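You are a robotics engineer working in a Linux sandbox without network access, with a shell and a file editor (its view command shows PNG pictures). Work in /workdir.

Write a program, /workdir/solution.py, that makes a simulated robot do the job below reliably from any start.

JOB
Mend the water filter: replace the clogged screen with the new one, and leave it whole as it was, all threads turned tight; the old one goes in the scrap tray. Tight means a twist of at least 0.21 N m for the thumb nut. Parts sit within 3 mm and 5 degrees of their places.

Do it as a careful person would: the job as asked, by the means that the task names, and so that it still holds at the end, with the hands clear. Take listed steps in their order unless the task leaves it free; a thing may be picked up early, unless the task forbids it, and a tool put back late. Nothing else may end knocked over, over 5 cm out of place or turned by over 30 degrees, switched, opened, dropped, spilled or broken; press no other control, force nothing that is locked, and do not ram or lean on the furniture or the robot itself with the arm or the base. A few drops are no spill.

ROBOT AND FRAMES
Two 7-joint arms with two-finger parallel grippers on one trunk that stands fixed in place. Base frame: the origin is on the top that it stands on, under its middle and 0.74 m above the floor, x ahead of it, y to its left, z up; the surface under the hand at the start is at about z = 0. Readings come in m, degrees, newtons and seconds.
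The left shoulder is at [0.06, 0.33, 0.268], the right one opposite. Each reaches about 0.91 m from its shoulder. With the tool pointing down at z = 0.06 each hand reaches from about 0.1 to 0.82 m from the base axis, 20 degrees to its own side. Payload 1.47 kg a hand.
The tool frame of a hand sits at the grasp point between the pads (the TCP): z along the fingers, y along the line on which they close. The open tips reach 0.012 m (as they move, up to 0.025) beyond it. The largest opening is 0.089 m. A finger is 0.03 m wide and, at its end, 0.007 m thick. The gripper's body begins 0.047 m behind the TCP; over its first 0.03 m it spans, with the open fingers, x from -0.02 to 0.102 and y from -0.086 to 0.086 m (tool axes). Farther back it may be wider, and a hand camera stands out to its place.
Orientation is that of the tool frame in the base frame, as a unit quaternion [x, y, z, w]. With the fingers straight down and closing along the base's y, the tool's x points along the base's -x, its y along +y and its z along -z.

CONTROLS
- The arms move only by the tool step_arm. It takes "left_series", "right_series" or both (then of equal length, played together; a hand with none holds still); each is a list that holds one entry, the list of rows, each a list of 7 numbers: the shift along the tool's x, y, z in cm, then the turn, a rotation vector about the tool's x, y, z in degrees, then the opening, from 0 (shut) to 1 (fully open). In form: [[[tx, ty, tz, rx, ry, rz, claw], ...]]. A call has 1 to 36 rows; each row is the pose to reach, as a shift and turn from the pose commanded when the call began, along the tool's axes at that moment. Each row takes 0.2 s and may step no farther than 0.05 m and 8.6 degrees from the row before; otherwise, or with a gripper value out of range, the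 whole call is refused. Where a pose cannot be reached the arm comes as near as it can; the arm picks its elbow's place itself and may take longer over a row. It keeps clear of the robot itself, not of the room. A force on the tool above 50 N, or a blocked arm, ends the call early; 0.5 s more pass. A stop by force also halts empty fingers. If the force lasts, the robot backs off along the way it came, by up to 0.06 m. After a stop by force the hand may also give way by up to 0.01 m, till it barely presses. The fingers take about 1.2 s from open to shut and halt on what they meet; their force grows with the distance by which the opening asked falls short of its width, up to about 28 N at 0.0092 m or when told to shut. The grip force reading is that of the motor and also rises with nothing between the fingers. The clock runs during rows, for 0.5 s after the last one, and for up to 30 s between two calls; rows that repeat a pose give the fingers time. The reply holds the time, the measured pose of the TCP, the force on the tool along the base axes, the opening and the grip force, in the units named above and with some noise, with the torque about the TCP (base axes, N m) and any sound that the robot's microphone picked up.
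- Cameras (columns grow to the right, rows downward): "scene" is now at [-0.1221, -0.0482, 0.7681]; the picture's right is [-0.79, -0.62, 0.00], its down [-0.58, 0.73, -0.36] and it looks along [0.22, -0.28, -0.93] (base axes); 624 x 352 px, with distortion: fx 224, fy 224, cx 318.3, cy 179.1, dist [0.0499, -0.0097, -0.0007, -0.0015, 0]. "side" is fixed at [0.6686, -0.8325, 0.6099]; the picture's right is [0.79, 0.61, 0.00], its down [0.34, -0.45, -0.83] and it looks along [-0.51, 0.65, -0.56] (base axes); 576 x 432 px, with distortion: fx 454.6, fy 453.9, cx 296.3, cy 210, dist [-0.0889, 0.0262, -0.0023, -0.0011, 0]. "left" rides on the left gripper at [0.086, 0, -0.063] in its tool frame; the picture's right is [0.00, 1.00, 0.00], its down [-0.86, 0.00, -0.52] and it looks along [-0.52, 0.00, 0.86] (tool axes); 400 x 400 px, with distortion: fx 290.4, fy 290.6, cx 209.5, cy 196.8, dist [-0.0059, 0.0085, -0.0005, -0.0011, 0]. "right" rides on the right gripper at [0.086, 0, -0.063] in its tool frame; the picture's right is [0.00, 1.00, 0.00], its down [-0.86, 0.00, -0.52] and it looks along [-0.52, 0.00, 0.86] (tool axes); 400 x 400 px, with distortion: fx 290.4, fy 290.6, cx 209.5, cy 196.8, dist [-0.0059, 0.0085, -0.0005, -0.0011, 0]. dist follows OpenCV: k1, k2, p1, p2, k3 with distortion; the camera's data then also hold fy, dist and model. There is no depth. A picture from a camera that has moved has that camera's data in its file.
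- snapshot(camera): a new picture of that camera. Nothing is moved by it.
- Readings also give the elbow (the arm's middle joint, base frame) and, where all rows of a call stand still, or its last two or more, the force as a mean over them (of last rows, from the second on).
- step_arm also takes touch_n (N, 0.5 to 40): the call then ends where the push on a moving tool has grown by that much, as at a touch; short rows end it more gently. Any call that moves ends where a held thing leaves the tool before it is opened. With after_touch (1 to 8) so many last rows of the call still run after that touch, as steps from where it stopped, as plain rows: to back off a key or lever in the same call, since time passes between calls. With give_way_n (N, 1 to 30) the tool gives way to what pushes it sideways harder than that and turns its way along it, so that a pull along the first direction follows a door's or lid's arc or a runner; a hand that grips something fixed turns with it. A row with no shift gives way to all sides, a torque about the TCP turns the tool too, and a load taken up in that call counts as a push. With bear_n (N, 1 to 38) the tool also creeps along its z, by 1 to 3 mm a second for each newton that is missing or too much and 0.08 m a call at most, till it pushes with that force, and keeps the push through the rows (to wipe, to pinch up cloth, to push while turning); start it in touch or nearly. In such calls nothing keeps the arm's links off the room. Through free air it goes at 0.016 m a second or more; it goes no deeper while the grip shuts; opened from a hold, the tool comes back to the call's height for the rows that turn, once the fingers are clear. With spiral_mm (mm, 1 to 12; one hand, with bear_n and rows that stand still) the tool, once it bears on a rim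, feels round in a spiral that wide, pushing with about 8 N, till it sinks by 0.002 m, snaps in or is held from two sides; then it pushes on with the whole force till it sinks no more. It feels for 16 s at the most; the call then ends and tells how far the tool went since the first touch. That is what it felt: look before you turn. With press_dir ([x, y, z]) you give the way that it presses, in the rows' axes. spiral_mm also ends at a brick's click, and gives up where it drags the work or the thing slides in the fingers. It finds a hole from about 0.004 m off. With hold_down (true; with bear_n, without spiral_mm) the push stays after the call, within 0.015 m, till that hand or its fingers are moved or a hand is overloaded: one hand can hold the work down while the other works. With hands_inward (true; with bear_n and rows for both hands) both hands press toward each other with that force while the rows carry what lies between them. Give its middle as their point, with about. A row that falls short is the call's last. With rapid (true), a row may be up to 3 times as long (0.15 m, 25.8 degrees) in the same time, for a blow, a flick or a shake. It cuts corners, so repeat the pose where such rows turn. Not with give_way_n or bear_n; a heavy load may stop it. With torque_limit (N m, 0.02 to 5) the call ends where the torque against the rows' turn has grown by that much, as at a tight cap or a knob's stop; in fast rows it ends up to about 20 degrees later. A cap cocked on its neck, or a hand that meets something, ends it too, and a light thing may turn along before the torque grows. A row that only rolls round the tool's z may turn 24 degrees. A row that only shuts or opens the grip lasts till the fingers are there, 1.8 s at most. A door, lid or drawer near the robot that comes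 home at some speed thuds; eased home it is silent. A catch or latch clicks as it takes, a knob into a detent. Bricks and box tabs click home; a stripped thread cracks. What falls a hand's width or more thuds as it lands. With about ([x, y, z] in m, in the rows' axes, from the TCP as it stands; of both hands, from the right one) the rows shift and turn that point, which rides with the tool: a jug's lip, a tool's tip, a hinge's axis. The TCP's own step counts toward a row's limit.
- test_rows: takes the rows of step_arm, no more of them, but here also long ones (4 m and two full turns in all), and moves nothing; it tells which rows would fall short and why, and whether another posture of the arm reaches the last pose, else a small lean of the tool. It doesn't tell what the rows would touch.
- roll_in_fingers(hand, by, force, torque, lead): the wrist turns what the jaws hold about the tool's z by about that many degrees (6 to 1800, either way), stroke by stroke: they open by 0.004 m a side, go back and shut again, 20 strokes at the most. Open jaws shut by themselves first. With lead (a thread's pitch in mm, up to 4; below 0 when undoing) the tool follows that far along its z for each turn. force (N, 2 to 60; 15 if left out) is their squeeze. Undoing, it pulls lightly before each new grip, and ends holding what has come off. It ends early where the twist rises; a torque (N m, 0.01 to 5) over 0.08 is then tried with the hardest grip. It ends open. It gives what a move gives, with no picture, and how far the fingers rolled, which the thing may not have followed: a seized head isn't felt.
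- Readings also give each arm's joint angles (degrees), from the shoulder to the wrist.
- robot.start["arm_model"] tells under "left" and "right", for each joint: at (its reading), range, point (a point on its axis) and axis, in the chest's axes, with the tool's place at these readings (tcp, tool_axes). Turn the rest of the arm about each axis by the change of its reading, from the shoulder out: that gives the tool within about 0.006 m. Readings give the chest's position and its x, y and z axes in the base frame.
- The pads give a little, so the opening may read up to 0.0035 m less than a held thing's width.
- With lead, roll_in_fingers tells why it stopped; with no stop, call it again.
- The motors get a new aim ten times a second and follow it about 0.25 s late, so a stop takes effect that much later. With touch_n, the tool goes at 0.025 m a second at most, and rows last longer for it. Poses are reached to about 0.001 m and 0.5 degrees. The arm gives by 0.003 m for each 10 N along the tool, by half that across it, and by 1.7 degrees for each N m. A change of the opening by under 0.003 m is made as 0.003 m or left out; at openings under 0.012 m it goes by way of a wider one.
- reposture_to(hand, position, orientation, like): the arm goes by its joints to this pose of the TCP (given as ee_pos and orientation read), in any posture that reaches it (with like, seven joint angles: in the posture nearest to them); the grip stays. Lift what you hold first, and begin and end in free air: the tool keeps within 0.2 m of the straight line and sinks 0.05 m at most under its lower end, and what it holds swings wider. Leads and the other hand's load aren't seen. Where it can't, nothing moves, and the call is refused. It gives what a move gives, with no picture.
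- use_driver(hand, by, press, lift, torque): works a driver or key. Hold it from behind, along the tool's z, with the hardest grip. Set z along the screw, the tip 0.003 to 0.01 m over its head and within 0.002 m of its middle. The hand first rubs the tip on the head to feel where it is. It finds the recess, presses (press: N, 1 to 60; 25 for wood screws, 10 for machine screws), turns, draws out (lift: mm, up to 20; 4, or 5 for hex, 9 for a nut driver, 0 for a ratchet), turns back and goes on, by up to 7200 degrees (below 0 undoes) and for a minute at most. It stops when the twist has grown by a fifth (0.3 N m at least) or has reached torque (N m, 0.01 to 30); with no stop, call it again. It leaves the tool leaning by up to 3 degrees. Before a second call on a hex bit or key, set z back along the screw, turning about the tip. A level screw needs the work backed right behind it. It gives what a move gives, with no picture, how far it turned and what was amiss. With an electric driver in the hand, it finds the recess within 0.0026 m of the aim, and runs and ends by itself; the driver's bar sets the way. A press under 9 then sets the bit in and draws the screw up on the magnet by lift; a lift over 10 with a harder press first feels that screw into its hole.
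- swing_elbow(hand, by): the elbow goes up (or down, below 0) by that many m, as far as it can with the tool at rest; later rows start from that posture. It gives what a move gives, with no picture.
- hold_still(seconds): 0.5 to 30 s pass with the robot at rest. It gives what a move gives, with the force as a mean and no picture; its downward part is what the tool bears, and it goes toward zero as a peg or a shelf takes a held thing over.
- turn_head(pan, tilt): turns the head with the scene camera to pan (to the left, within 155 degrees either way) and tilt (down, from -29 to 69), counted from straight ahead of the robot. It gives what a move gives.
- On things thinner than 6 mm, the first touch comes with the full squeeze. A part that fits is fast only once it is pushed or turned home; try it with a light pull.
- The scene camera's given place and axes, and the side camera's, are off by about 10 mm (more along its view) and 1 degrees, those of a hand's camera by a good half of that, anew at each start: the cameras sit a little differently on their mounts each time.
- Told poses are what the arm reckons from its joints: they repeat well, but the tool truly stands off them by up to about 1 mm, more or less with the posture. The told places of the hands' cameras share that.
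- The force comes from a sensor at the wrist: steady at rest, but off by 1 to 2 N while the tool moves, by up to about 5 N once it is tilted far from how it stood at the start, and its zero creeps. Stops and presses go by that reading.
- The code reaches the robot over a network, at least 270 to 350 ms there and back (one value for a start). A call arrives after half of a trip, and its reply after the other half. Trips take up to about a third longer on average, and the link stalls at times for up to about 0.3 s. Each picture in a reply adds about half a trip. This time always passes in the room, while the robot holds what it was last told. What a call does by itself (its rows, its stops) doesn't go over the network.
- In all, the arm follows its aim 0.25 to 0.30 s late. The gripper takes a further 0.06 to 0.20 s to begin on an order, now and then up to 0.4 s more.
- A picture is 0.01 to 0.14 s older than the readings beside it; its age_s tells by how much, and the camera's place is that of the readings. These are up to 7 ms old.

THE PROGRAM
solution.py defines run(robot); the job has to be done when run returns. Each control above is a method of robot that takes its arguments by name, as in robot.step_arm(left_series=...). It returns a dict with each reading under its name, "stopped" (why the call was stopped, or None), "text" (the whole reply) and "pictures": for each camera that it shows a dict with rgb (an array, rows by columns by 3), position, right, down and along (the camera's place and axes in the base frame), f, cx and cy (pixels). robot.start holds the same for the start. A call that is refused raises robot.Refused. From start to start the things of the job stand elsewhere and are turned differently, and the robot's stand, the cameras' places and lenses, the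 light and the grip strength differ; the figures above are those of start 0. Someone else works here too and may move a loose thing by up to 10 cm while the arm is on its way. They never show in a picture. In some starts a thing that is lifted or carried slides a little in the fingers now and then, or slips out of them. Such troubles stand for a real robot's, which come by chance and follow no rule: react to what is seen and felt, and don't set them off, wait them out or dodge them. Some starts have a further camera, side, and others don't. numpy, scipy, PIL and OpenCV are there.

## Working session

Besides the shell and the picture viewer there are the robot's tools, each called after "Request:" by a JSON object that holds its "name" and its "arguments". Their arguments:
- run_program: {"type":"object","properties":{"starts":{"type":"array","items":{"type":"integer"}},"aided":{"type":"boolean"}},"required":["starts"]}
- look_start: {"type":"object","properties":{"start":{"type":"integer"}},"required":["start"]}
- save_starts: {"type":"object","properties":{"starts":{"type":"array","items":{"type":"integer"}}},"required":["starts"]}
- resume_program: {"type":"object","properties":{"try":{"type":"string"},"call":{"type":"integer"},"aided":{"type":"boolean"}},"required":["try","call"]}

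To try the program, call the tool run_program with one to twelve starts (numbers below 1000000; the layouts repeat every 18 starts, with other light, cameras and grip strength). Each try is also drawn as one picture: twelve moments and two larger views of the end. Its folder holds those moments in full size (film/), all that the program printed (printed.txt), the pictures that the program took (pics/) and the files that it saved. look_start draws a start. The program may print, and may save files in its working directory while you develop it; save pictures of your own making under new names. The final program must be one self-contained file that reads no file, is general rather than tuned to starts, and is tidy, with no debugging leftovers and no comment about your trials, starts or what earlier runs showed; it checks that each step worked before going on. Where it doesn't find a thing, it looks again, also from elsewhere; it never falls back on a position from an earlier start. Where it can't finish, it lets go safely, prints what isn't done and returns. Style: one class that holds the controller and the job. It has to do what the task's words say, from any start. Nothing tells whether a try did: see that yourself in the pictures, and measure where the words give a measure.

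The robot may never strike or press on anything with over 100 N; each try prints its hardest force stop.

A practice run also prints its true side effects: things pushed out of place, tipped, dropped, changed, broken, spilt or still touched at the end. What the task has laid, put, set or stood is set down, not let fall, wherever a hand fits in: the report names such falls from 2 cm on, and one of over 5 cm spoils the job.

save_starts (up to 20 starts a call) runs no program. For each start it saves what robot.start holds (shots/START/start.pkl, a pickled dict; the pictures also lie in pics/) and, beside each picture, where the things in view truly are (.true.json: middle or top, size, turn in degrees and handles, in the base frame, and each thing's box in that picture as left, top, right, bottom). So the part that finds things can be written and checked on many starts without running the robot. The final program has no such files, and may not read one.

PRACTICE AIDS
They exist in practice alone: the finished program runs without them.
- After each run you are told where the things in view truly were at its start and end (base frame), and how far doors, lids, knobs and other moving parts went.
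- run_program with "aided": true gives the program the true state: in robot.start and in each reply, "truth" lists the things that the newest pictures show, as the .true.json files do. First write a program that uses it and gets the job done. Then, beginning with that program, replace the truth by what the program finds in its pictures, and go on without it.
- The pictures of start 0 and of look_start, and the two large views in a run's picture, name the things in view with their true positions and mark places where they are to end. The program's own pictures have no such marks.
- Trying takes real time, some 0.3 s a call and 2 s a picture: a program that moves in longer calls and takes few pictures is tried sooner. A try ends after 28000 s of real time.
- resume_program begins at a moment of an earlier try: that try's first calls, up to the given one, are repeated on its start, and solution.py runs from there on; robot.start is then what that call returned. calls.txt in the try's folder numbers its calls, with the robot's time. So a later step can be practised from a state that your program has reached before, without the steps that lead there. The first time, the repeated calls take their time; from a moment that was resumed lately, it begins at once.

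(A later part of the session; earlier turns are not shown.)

```bash
cd /workdir && ls && cat build.sh && wc -l dev/p1.py dev/p2.py dev/p3.py && cat dev/p1.py
```

```text
build.sh
dev
ed.py
log.sh
mont.py
pics
runs
shots
solution.py
start0
truth.py
#!/bin/bash
# ./build.sh            final program;  ./build.sh dev [drops]   with the harness
cd /workdir
cat dev/p1.py dev/p2.py > solution.py
cp solution.py dev/sol.py
if [ "$1" = dev ]; then python - "$2" <<'P' >> solution.py
import sys
print(open('dev/p3.py').read().replace('__DROPS__', sys.argv[1] or '{}'))
P
fi
python -c "import ast;ast.parse(open('solution.py').read())"; wc -l solution.py
  550 dev/p1.py
  586 dev/p2.py
  143 dev/p3.py
 1279 total
"""Replaces the screen of a water filter: nut off, bowl off, screens swapped, all back and tight.

Lengths are in metres and angles in degrees. A pose has a position p and a rotation matrix R.
A part's own frame lies at its middle, with z along its axis and pointing up when it is fitted.
A stance is a pose of the tool written as (x, y, z, yaw, pitch).

A RuntimeError ends one attempt at a step; a LookupError ends the job.
"""
from types import SimpleNamespace

import cv2
import numpy as np
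from scipy.optimize import least_squares
from scipy.spatial.transform import Rotation

SHOULDER = {"left": np.array([0.06, 0.33]), "right": np.array([0.06, -0.33])}
SIDE = {"left": 1, "right": -1}
OTHER = {"left": "right", "right": "left"}
HEAD_POST = np.zeros(2)
WIDEST = 0.0889
YAWS = range(-135, 136, 15)
PITCHES = (-30, -15, 0, 15, 30, 45, 60)
UP = np.array([0.0, 0.0, 1.0])
LEVEL = np.eye(3)

BOWL_TOP_Z = 0.118
STUD_TOP_Z = 0.1345
PLATE_RADIUS = 0.105
TRAY_FLOOR_Z = 0.004
TRAY_WIDTH = 0.13
THREAD_PITCH_MM = 1.25
TIGHT_NM = 0.35

CARRY_Z = 0.21
SURVEY_Z = 0.33
FINGER_PLAY = 0.024
MAP_HALF = 0.6
MAP_CELL = 0.004
ATTEMPTS = 16


# ---------------------------------------------------------------- geometry

def pose(p, R=LEVEL, score=0.0):
    return SimpleNamespace(p=np.asarray(p, float), R=R, score=score)


def best_of(poses):
    return max(poses, key=lambda candidate: candidate.score, default=pose(np.zeros(3)))


def wrap(degrees):
    return (degrees + 180) % 360 - 180


def unit(degrees):
    return np.array([np.cos(np.radians(degrees)), np.sin(np.radians(degrees))])


def heading(vector):
    return np.degrees(np.arctan2(vector[1], vector[0]))


def at(place, *rest):
    """A place's x and y, followed by a height and, for a stance, by yaw and pitch."""
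    return np.array([place[0], place[1], *rest])


def apart(a, b):
    """Distance between two places as seen from above."""
    return np.linalg.norm(np.asarray(a)[..., :2] - np.asarray(b)[..., :2], axis=-1)


def turn(axis, degrees):
    return Rotation.from_euler(axis, degrees, degrees=True).as_matrix()


def angle_between(first, second):
    return np.degrees(Rotation.from_matrix(first.T @ second).magnitude())


def lean_of(rotation):
    """How far a part's axis leans from straight up."""
    return np.degrees(np.arccos(np.clip(rotation[2, 2], -1, 1)))


def is_tipped(rotation):
    return 10 < lean_of(rotation) < 170


def downward(yaw, pitch):
    """Tool pointing down with its camera toward yaw; a positive pitch raises the camera."""
    c, s = unit(yaw)
    return np.array([[c, s, 0], [s, -c, 0], [0, 0, -1.0]]) @ turn("y", pitch)


def raised(stance, by):
    return np.add(stance, [0, 0, by, 0, 0])


def hovering(stance):
    return raised(stance, max(0, CARRY_Z - stance[2]))


def path_through(stances, step, degrees):
    path = []
    for start, end in zip(stances, stances[1:]):
        change = np.subtract(end, start)
        count = int(max(np.linalg.norm(change[:3]) / step, np.linalg.norm(change[3:]) / degrees)) + 1
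        path += [pose(s[:3], downward(*s[3:])) for s in np.linspace(start, end, count + 1)[1:]]
    return path


def tip_reach(width):
    """How far the finger tips stand beyond the TCP: they swing on links as they open."""
    return np.sqrt(0.055 ** 2 - (width / 2 - 0.0095) ** 2) - 0.0303


def lattice(*axes):
    return np.stack(np.meshgrid(*axes, indexing="ij"), -1).reshape(-1, len(axes))


def table_grid(centre, half, cell):
    steps = np.arange(-half, half, cell)
    x, y = np.meshgrid(centre[0] + steps, centre[1] + steps)
    return np.stack([x, y, np.zeros_like(x)], -1)


def hand_hull(opening):
    """Outermost points of the fingers, knuckles, camera and wrist, in tool axes."""
    both = np.array([-1, 1])
    return np.vstack([lattice(0.015 * both, (opening / 2 + 0.01) * both, [tip_reach(opening)]),
                      lattice(0.015 * both, (opening / 2 + 0.03) * both, [-0.02]),
                      lattice(0.02 * both, [-0.08, 0, 0.08], [-0.047]),
                      lattice([0.07, 0.105], [-0.05, 0, 0.05], [-0.047]),
                      lattice(0.045 * both, 0.045 * both, [-0.12, -0.2, -0.28, -0.36])])


# ---------------------------------------------------------------- the parts

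RED, BLUE, DARK = (1, -2, 1), (-0.8, 0, 1), (-0.6, -0.4, 0)


def turned(profile, sides=24):
    """Mesh of a profile of (radius, height[, size of six lobes]) in mm, swept round z."""
    a = np.linspace(0, 2 * np.pi, sides, endpoint=False)
    rings = []
    for radius, z, *lobes in profile:
        r = radius * (1 + sum(lobes) * np.cos(6 * a)) * (1 + (np.pi / sides) ** 2 / 2)
        rings.append(np.stack([r * np.cos(a), r * np.sin(a), z + 0 * a], -1))
    return np.array(rings) / 1000


def shape(**traits):
    """What a part looks like and how it is handled.

    mesh, shades, tint: its strips and their shades in the colour channel tint (weights of RGB).
    bored: the first and last strip line a bore and show only together with their end face.
    glossy: so many of its first rings may show light or dark.
    sure: the support from which on it counts as seen.
    width, depth: its width in the fingers and how far its middle is held beyond the TCP.
    waist: where on its axis a slanted grip aims.
    rests, period: the leans at which it can lie, and the turn after which it is the same again.
    """
    usual = dict(bored=False, lobed=False, glossy=0, waist=0.0, period=360)
    return SimpleNamespace(**{**usual, **traits})


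SCREEN_END = [(13.7, 25), (13.7, 31), (0, 31), (13.7, 31), (17.8, 31), (17.8, 24), (17.4, 2)]
SCREEN = dict(mesh=turned(SCREEN_END + [(r, -z) for r, z in SCREEN_END[::-1]]), bored=True,
              width=0.036, depth=0.024, fitted_z=0.079, rests=(0, 90), period=180)
SHAPES = {
    "new screen": shape(shades=[1, 0, 1, 2, 2, 1, 2, 1, 2, 2, 1, 0, 1], tint=BLUE, sure=0.24, **SCREEN),
    "old screen": shape(shades=[-2, 0, 3, 1, 1, 2, 2, 2, 1, 1, 3, 0, -2], tint=DARK, sure=0.17, **SCREEN),
    "bowl": shape(mesh=turned([(4.9, 35), (12.9, 35), (4.9, 35), (25.3, -26.2), (27.5, -26.2),
                               (27.5, -34.3), (26.2, -34.3), (25.3, -26.2)]),
                  shades=[2, 2, 0, 1, 1, 1, 1], tint=DARK, glossy=3, sure=0.22,
                  width=0.052, depth=0.02, fitted_z=0.083, rests=(0, 91, 180)),
    "nut": shape(mesh=turned([(0, 9.9), (4.2, 9.9, 0.06), (14.5, 9.9, 0.06), (15.4, 8.7, 0.06),
                              (15.4, -3.3, 0.06), (10, -9.9), (4, -9.9), (0, -9.9)], 36),
                 shades=[0, 1, 1, 1, 1, 1, 0], tint=RED, lobed=True, sure=0.4,
                 width=0.033, depth=0.0185, waist=0.0033, fitted_z=0.1279, rests=(0, 44, 90, 180)),
}


def standing_height(model, rotation):
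    """Height of a part's middle over the surface that it rests on."""
    return -(model.mesh @ rotation[2]).min()


def skew_of(model, in_tool):
    """The pitch of the tool at which a part that is held like this stands upright."""
    return wrap((heading([-in_tool[2, 2], in_tool[0, 2]]) + 75) % model.period - 75)


def righting(model, skew):
    """The most upright rest in which a part held askew can be set down, and the pitch for it."""
    choices = []
    for lean in (sign * rest for rest in model.rests for sign in (1, -1)):
        pitch = np.clip(wrap(skew - lean), PITCHES[0], PITCHES[-1])
        choices.append((max(abs(wrap(skew - lean) - pitch), 8), abs(lean), lean, pitch))
    return min(choices)[2:]


def grip_stance(model, part, yaw, pitch):
    """Where the tool takes a part, with its finger tips clear of what the part lies on."""
    R = downward(yaw, pitch)
    if pitch == 0 and lean_of(part.R) < 10:
        p = part.p + model.depth * UP
    else:
        p = part.p + model.waist * part.R[:, 2] - 0.019 * R[:, 2]
    floor = max(part.p[2] - standing_height(model, part.R), 0)
    p[2] = max(p[2], floor + 0.0025 + unit(abs(pitch)) @ [tip_reach(model.width), 0.015])
    return np.array([*p, yaw, pitch])


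# ---------------------------------------------------------------- pictures

def view_of(picture):
    axes = np.column_stack([picture["right"], picture["down"], picture["along"]])
    told = pose(picture["position"], Rotation.from_matrix(axes).as_matrix())
    lens = np.array([[picture["f"], 0, picture["cx"]],
                     [0, picture.get("fy", picture["f"]), picture["cy"]], [0, 0, 1.0]])
    rgb = np.asarray(picture["rgb"], np.float32)
    return SimpleNamespace(rgb=rgb, chroma=-np.diff(np.log(cv2.GaussianBlur(rgb, (0, 0), 1.5) + 5)),
                           lens=lens, dist=np.array(picture.get("dist", np.zeros(5)), float),
                           told=told, p=told.p, R=told.R, fields={}, before=None,
                           unhidden=np.ones(rgb.shape[:2], np.float32))


def remount(view, mount):
    """Corrects the camera's told pose by a shift and a rotation vector in its own axes."""
    view.p = view.told.p + view.told.R @ mount[:3]
    view.R = view.told.R @ Rotation.from_rotvec(mount[3:]).as_matrix()


def project(view, points):
    local = (points - view.p) @ view.R
    depth = np.maximum(local[..., 2], 1e-3)
    x, y = np.clip(local[..., 0] / depth, -9, 9), np.clip(local[..., 1] / depth, -9, 9)
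    k1, k2, p1, p2, k3 = view.dist
    r = np.minimum(x * x + y * y, 3.0)
    radial = 1 + r * (k1 + r * (k2 + r * k3))
    u = x * radial + 2 * p1 * x * y + p2 * (r + 2 * x * x)
    v = y * radial + 2 * p2 * x * y + p1 * (r + 2 * y * y)
    return np.stack([view.lens[0, 0] * u + view.lens[0, 2], view.lens[1, 1] * v + view.lens[1, 2]], -1)


def on_level(view, pixels, z):
    """Where the sight lines through these pixels cross the height z."""
    flat = cv2.undistortPoints(np.array(pixels, float).reshape(-1, 1, 2), view.lens, view.dist)
    rays = np.column_stack([flat.reshape(-1, 2), np.ones(len(flat))]) @ view.R.T
    points = view.p + rays * ((z - view.p[2]) / np.minimum(rays[:, 2], -1e-3))[:, None]
    return points.reshape(*np.shape(pixels)[:-1], 3)


def pick_out(image, pixels):
    """Interpolated values of an image at pixels of any array shape; zero outside."""
    flat = pixels.reshape(-1, 2).astype(np.float32)
    padded = np.vstack([flat, np.zeros((512 - len(flat) % 512, 2), np.float32)]).reshape(-1, 512, 2)
    values = cv2.remap(image, padded, None, cv2.INTER_LINEAR).reshape(-1, *image.shape[2:])
    return values[:len(flat)].reshape(pixels.shape[:-1] + image.shape[2:])


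def hide_fingers(view, tool, opening):
    inner, tip = opening / 2, tip_reach(opening)
    for side in (-1, 1):
        for thick, front in ((0.012, tip), (0.03, tip - 0.04)):
            box = lattice([-0.016, 0.016], [side * inner, side * (inner + thick)], [front, -0.05])
            hull = cv2.convexHull(project(view, tool.p + box @ tool.R.T).astype(np.int32))
            cv2.fillConvexPoly(view.unhidden, hull, 0)
    view.unhidden = cv2.erode(view.unhidden, np.ones((11, 11)))


def in_sight(view, points):
    """The share of these points that lie in the picture and beside the fingers."""
    return pick_out(view.unhidden, project(view, points)).mean()


def seen_from_above(view, image, grid):
    """An image of the view, laid out on a level grid as far as the camera looks steeply on it."""
    return pick_out(image, project(view, grid)) * (np.linalg.norm(grid - view.p, axis=2) < 1.7 * view.p[2])


# ---------------------------------------------------------------- finding parts by their edges

def edge_field(view, tint, blur):
    """Gradient of a colour channel, scaled so that any clear edge has a length near 1.

    Where the view has an earlier one from the same place, only what has changed is left.
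    """
    if (tint, blur) not in view.fields:
        channel = cv2.GaussianBlur(view.rgb @ np.float32(tint), (0, 0), blur)
        gradient = np.dstack([cv2.Scharr(channel, -1, 1, 0), cv2.Scharr(channel, -1, 0, 1)]) / 32
        around = np.sqrt(cv2.GaussianBlur((gradient ** 2).sum(2), (0, 0), 2 + 2 * blur))
        faint = 7 / (0.5 + blur)
        field = gradient / (2 * around + faint)[..., None]
        if view.before is not None:
            table = on_level(view, np.dstack(np.indices(channel.shape)[::-1]), 0)
            field -= pick_out(edge_field(view.before, tint, blur), project(view.before, table))
        view.fields[tint, blur] = field
    return view.fields[tint, blur]


def outline(view, model, places, rotations):
    """Visible edges of a model in many poses: pose number, ring, pixel, normal times weight."""
    rings, sides, _ = model.mesh.shape
    world = model.mesh.reshape(-1, 3) @ rotations.transpose(0, 2, 1) + places[:, None]
    corner = project(view, world).reshape(-1, rings, sides, 2)
    beside = np.roll(corner, -1, 2)
    first, second = beside[:, 1:] - corner[:, :-1], corner[:, 1:] - beside[:, :-1]
    area = first[..., 0] * second[..., 1] - first[..., 1] * second[..., 0]
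    face = np.array(model.shades, float)[:, None] * (area > 0)
    if model.bored:
        face[:, [0, -1]] *= area[:, [2, -3]] > 0
    across = np.diff(face, axis=1, prepend=0, append=0)
    along = np.roll(face, 1, 2) - face
    edges = []
    for step, start, end, shares in ((across, corner, beside, (0.5,)),
                                     (along, corner[:, :-1], corner[:, 1:], (0.17, 0.5, 0.83))):
        shown = np.nonzero(step)
        start, edge = start[shown], end[shown] - start[shown]
        normals = edge[:, ::-1] * [-1, 1] * step[shown][:, None] / len(shares)
        for share in shares:
            edges.append((shown[0], shown[1], start + share * edge, normals))
    return [np.concatenate(column) for column in zip(*edges)]


def support(views, model, places, rotations, blur=1.0):
    """How well the pictures bear out each pose: near 0 for not at all, up to about 1."""
    total = np.zeros(len(places))
    for view in views:
        number, ring, pixels, normals = outline(view, model, places, rotations)
        found = (pick_out(edge_field(view, model.tint, blur), pixels) * normals).sum(1)
        found = np.where(ring < model.glossy, np.abs(found), found)
        weight = np.bincount(number, np.linalg.norm(normals, axis=1), len(places))
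        total += np.bincount(number, found, len(places)) / np.maximum(weight, 1e-6)
    return total / len(views)


def climb(score, spread, rounds, crowd=48):
    """Maximises score(samples, progress) from zero with a small evolution strategy."""
    random = np.random.default_rng(0)
    spread = np.asarray(spread, float)
    free = spread > 0
    mean, covariance = np.zeros(free.sum()), np.eye(free.sum())
    weights = np.log(crowd // 4 + 0.5) - np.log(np.arange(1, crowd // 4 + 1))
    weights /= weights.sum()
    expand = np.diag(spread)[free]
    for step in range(rounds):
        steps = random.standard_normal((crowd // 2, len(mean))) @ np.linalg.cholesky(covariance).T
        steps = np.vstack([0 * mean, steps, -steps])
        best = steps[np.argsort(-score((mean + steps) @ expand, step / rounds))[:len(weights)]]
        mean = mean + weights @ best
        covariance = 0.35 * covariance + 0.65 * (best.T * weights) @ best + 1e-9 * np.eye(len(mean))
    return mean @ expand


def refine(views, model, guess, shift, swing, axes=LEVEL, rounds=16):
    """Fits a pose to the pictures; shift and swing say how free it is along and about axes."""
    def moved(x):
        tilt = Rotation.from_rotvec(x[:, 3:6] @ axes.T, degrees=True).as_matrix()
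        spin = Rotation.from_rotvec(x[:, 6:] * UP, degrees=True).as_matrix()
        return guess.p + x[:, :3] @ axes.T, tilt @ guess.R @ spin

    def score(x, progress):
        return support(views, model, *moved(x), 2.0 if progress < 0.3 else 1.0)

    places, rotations = moved(climb(score, [*shift, *swing, 15 * model.lobed], rounds)[None])
    return pose(places[0], rotations[0], support(views, model, places, rotations)[0])


def refine_at_rest(views, model, guess, slack, rounds=12):
    return refine(views, model, guess, (slack, slack, 0), (0, 0, 5 * is_tipped(guess.R)), rounds=rounds)


def sweep(view, field, model, guess, radius):
    """Slides one attitude of a model over the picture, within radius, to its best place."""
    _, ring, pixels, normals = outline(view, model, guess.p[None], guess.R[None])
    normals[ring < model.glossy] = 0
    origin = np.floor(pixels.min(0)).astype(int)
    cells = np.rint(pixels - origin).astype(int)
    size = cells.max(0) + 1
    stamp = np.zeros((size[1], size[0], 2), np.float32)
    np.add.at(stamp, (cells[:, 1], cells[:, 0]), normals / np.linalg.norm(normals, axis=1).sum())
    reach = int(radius * view.lens[0, 0] / np.linalg.norm(guess.p - view.p)) + 2
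    move = np.float32([[1, 0, reach - origin[0]], [0, 1, reach - origin[1]]])
    window = cv2.warpAffine(field, move, (int(size[0]) + 2 * reach, int(size[1]) + 2 * reach))
    _, score, _, best = cv2.minMaxLoc(cv2.matchTemplate(window, stamp, cv2.TM_CCORR))
    return pose(on_level(view, project(view, guess.p) + best - reach, guess.p[2]), guess.R, score)


def search(views, model, centre, radius, leans=(0,), floor=0.0, may_lie_at=lambda place: True):
    """The best fits of a part that rests within radius of centre, best first."""
    guesses = []
    for view in views:
        field = edge_field(view, model.tint, 1.5) * view.unhidden[..., None]
        for lean in leans:
            for azimuth in range(0, model.period, 15) if lean % 180 else [0]:
                R = turn("z", azimuth) @ turn("y", lean)
                z = floor + standing_height(model, R)
                cell = min(0.25 * (view.p[2] - z), radius)
                places = table_grid(centre, radius + cell, cell).reshape(-1, 3) + z * UP
                inside = (np.abs(project(view, places) / view.rgb.shape[1::-1] - 0.5) < 0.55).all(1)
                guesses += [sweep(view, field, model, pose(place, R), 0.65 * cell)
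                            for place in places[inside & (apart(places, centre) < radius + cell / 3)]]
    tried, fits = [], []
    for guess in sorted(guesses, key=lambda guess: -guess.score):
        known = any(apart(guess.p, old.p) < 0.01 and lean_of(guess.R.T @ old.R) < 25 for old in tried)
        if known or apart(guess.p, centre) > radius or not may_lie_at(guess.p):
            continue
        seeing = [view for view in views if in_sight(view, guess.p + model.mesh @ guess.R.T) > 0.6]
        if seeing:
            tried.append(guess)
            fits.append(refine_at_rest(seeing, model, guess, 0.002, rounds=8))
        if len(fits) == 4 * len(leans):
            break
    return sorted(fits, key=lambda fit: -fit.score)


# ---------------------------------------------------------------- finding things by their colour

def wood_colour(view, centre):
    near = pick_out(view.chroma, project(view, table_grid(centre, 0.2, 0.008))).reshape(-1, 2)
    warm = near[(near[:, 0] > 0.1) & (near[:, 0] < 0.5) & (near.sum(1) > 0.3) & (near.sum(1) < 0.95)]
    return np.median(warm, 0) if len(warm) > 20 else np.array([0.22, 0.3])


def bare_table(view, centre):
    """1 where a pixel has the colour of the wooden top round centre."""
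    wood = wood_colour(view, centre)
    depth = view.chroma @ wood / (wood @ wood)
    hue = np.abs(view.chroma @ np.array([-wood[1], wood[0]])) / np.linalg.norm(wood)
    return ((depth > 0.68) & (depth < 1.6) & (hue < 0.1)) * view.unhidden


def ground_map(views, centre):
    """Distance to the edge of the bare table, cell by cell; negative where something else is."""
    grid = table_grid(centre, MAP_HALF, MAP_CELL)
    bare = np.zeros(grid.shape[:2], np.uint8)
    for view in views:
        bare |= seen_from_above(view, bare_table(view, centre), grid) > 0.5
    bare[apart(grid, centre) < 0.045] = 0
    for operation, size in ((cv2.MORPH_CLOSE, 3), (cv2.MORPH_OPEN, 5), (cv2.MORPH_CLOSE, 7)):
        bare = cv2.morphologyEx(bare, operation, np.ones((size, size)))
    inside, outside = (cv2.distanceTransform(side, cv2.DIST_L2, 5) for side in (bare, 1 - bare))
    return MAP_CELL * (inside - outside)


def orange_tray(views, centre):
    """The middle of the scrap tray, or None."""
    grid = table_grid(centre, MAP_HALF, MAP_CELL) + 0.02 * UP
    size = round(0.9 * TRAY_WIDTH / MAP_CELL)
    best, middle = 0.0, None
    for view in views:
        orange = (view.chroma > wood_colour(view, centre) + [0.17, 0.2]).all(2) * view.unhidden
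        orange = seen_from_above(view, orange, grid)
        _, filled, _, (column, row) = cv2.minMaxLoc(cv2.blur(orange, (size, size)))
        near = apart(grid, grid[row, column]) < 0.8 * TRAY_WIDTH
        score = filled * in_sight(view, grid[near])
        if filled > 0.6 and score > best:
            best, middle = score, np.average(grid[near][:, :2], 0, orange[near])
    return middle


def red_knobs(view):
    """Places where a wide picture shows a red spot of the fitted nut's size, likeliest first."""
    red = view.chroma[..., 0] - np.abs(view.chroma[..., 1]) > 0.4
    _, _, stats, middles = cv2.connectedComponentsWithStats(red.astype(np.uint8))
    knobs = []
    for area, middle in zip(stats[1:, cv2.CC_STAT_AREA], middles[1:]):
        place = on_level(view, middle, STUD_TOP_Z)
        radius = SHAPES["nut"].width / 2 * view.lens[0, 0] / ((place - view.p) @ view.R[:, 2])
        misfit = abs(np.log(area / (np.pi * radius ** 2)))
        if misfit < 0.55 and place[0] > 0 and apart(place, HEAD_POST) < 0.7:
            around = project(view, table_grid(place, 0.12, 0.02))
            if pick_out(bare_table(view, place), around).mean() > 0.2:
                knobs.append((misfit, place[:2]))
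    return [place for _, place in sorted(knobs, key=lambda knob: knob[0])]


# ---------------------------------------------------------------- calibrating a hand camera

def peak_of(match):
    """Sub-pixel place of a distinct correlation peak, or None."""
    _, top, _, (x, y) = cv2.minMaxLoc(match)
    if top < 0.7 or min(x, y) == 0 or max(x, y) == len(match) - 1:
        return None
    q = match[y - 1:y + 2, x - 1:x + 2].astype(float)
    slope = np.array([q[1, 2] - q[1, 0], q[2, 1] - q[0, 1]]) / 2
    mixed = (q[2, 2] + q[0, 0] - q[0, 2] - q[2, 0]) / 4
    curve = np.array([[q[1, 2] + q[1, 0] - 2 * q[1, 1], mixed], [mixed, q[2, 1] + q[0, 1] - 2 * q[1, 1]]])
    if np.linalg.eigvalsh(curve)[1] > -0.02:
        return None
    return np.array([x, y]) - np.linalg.solve(curve, slope)


def grain_matches(views, centre, reach):
    """Spots of the table's grain seen in two views: their numbers and the two sight lines."""
    cell, half = 0.001, 13
    grid = table_grid(centre, 0.28, cell)
    border = half + reach
    maps = []
    for view in views:
        grain = pick_out(np.log(view.rgb.mean(2) + 4), project(view, grid))
        grain = cv2.GaussianBlur(grain, (0, 0), 0.9) - cv2.GaussianBlur(grain, (0, 0), 4)
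        usable = seen_from_above(view, bare_table(view, centre), grid) > 0.5
        usable = cv2.morphologyEx(usable.astype(np.uint8), cv2.MORPH_CLOSE, np.ones((7, 7)))
        usable = cv2.erode(usable, np.ones((35, 35)))[border:-border, border:-border]
        maps.append((np.tanh(grain / 0.05), np.pad(usable, border)))
    matches = []
    for i, (grain, usable) in enumerate(maps):
        corners = cv2.goodFeaturesToTrack(grain, 70, 0.02, 14, mask=usable, blockSize=15)
        for x, y in [] if corners is None else corners.reshape(-1, 2).astype(int):
            patch = grain[y - half:y + half + 1, x - half:x + half + 1]
            for j, (other, usable_there) in enumerate(maps):
                if j == i or not usable_there[y, x]:
                    continue
                window = other[y - border:y + border + 1, x - border:x + border + 1]
                peak = peak_of(cv2.matchTemplate(window, patch, cv2.TM_CCOEFF_NORMED))
                if peak is not None:
                    there = grid[y, x] + at((peak - reach) * cell, 0)
                    matches.append((i, j, (grid[y, x] - views[i].p) @ views[i].R,
                                    (there - views[j].p) @ views[j].R))
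    return matches


def calibrate(views, centre):
    """The hand camera's mounting error that makes all views agree on the table, or None."""
    places, rotations = np.array([view.told.p for view in views]), np.array([view.told.R for view in views])

    def disagreement(mount, first, second, first_rays, second_rays):
        p, R = places + rotations @ mount[:3], rotations @ Rotation.from_rotvec(mount[3:]).as_matrix()
        hits = []
        for number, rays in ((first, first_rays), (second, second_rays)):
            rays = np.einsum("nij,nj->ni", R[number], rays)
            hits.append(p[number, :2] - rays[:, :2] * (p[number, 2] / rays[:, 2])[:, None])
        return 1000 * (hits[0] - hits[1]).ravel()

    mount = np.zeros(6)
    for reach, scales in ((30, (5, 1)), (4, (0.4,)), (3, (0.4,))):
        matches = grain_matches(views, centre, reach)
        if len(matches) < 40:
            return None
        for scale in scales:
            mount = least_squares(disagreement, mount, loss="cauchy", f_scale=scale, x_scale=0.01,
                                  args=[np.array(column) for column in zip(*matches)]).x
        for view in views:
            remount(view, mount)
    return mount
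```

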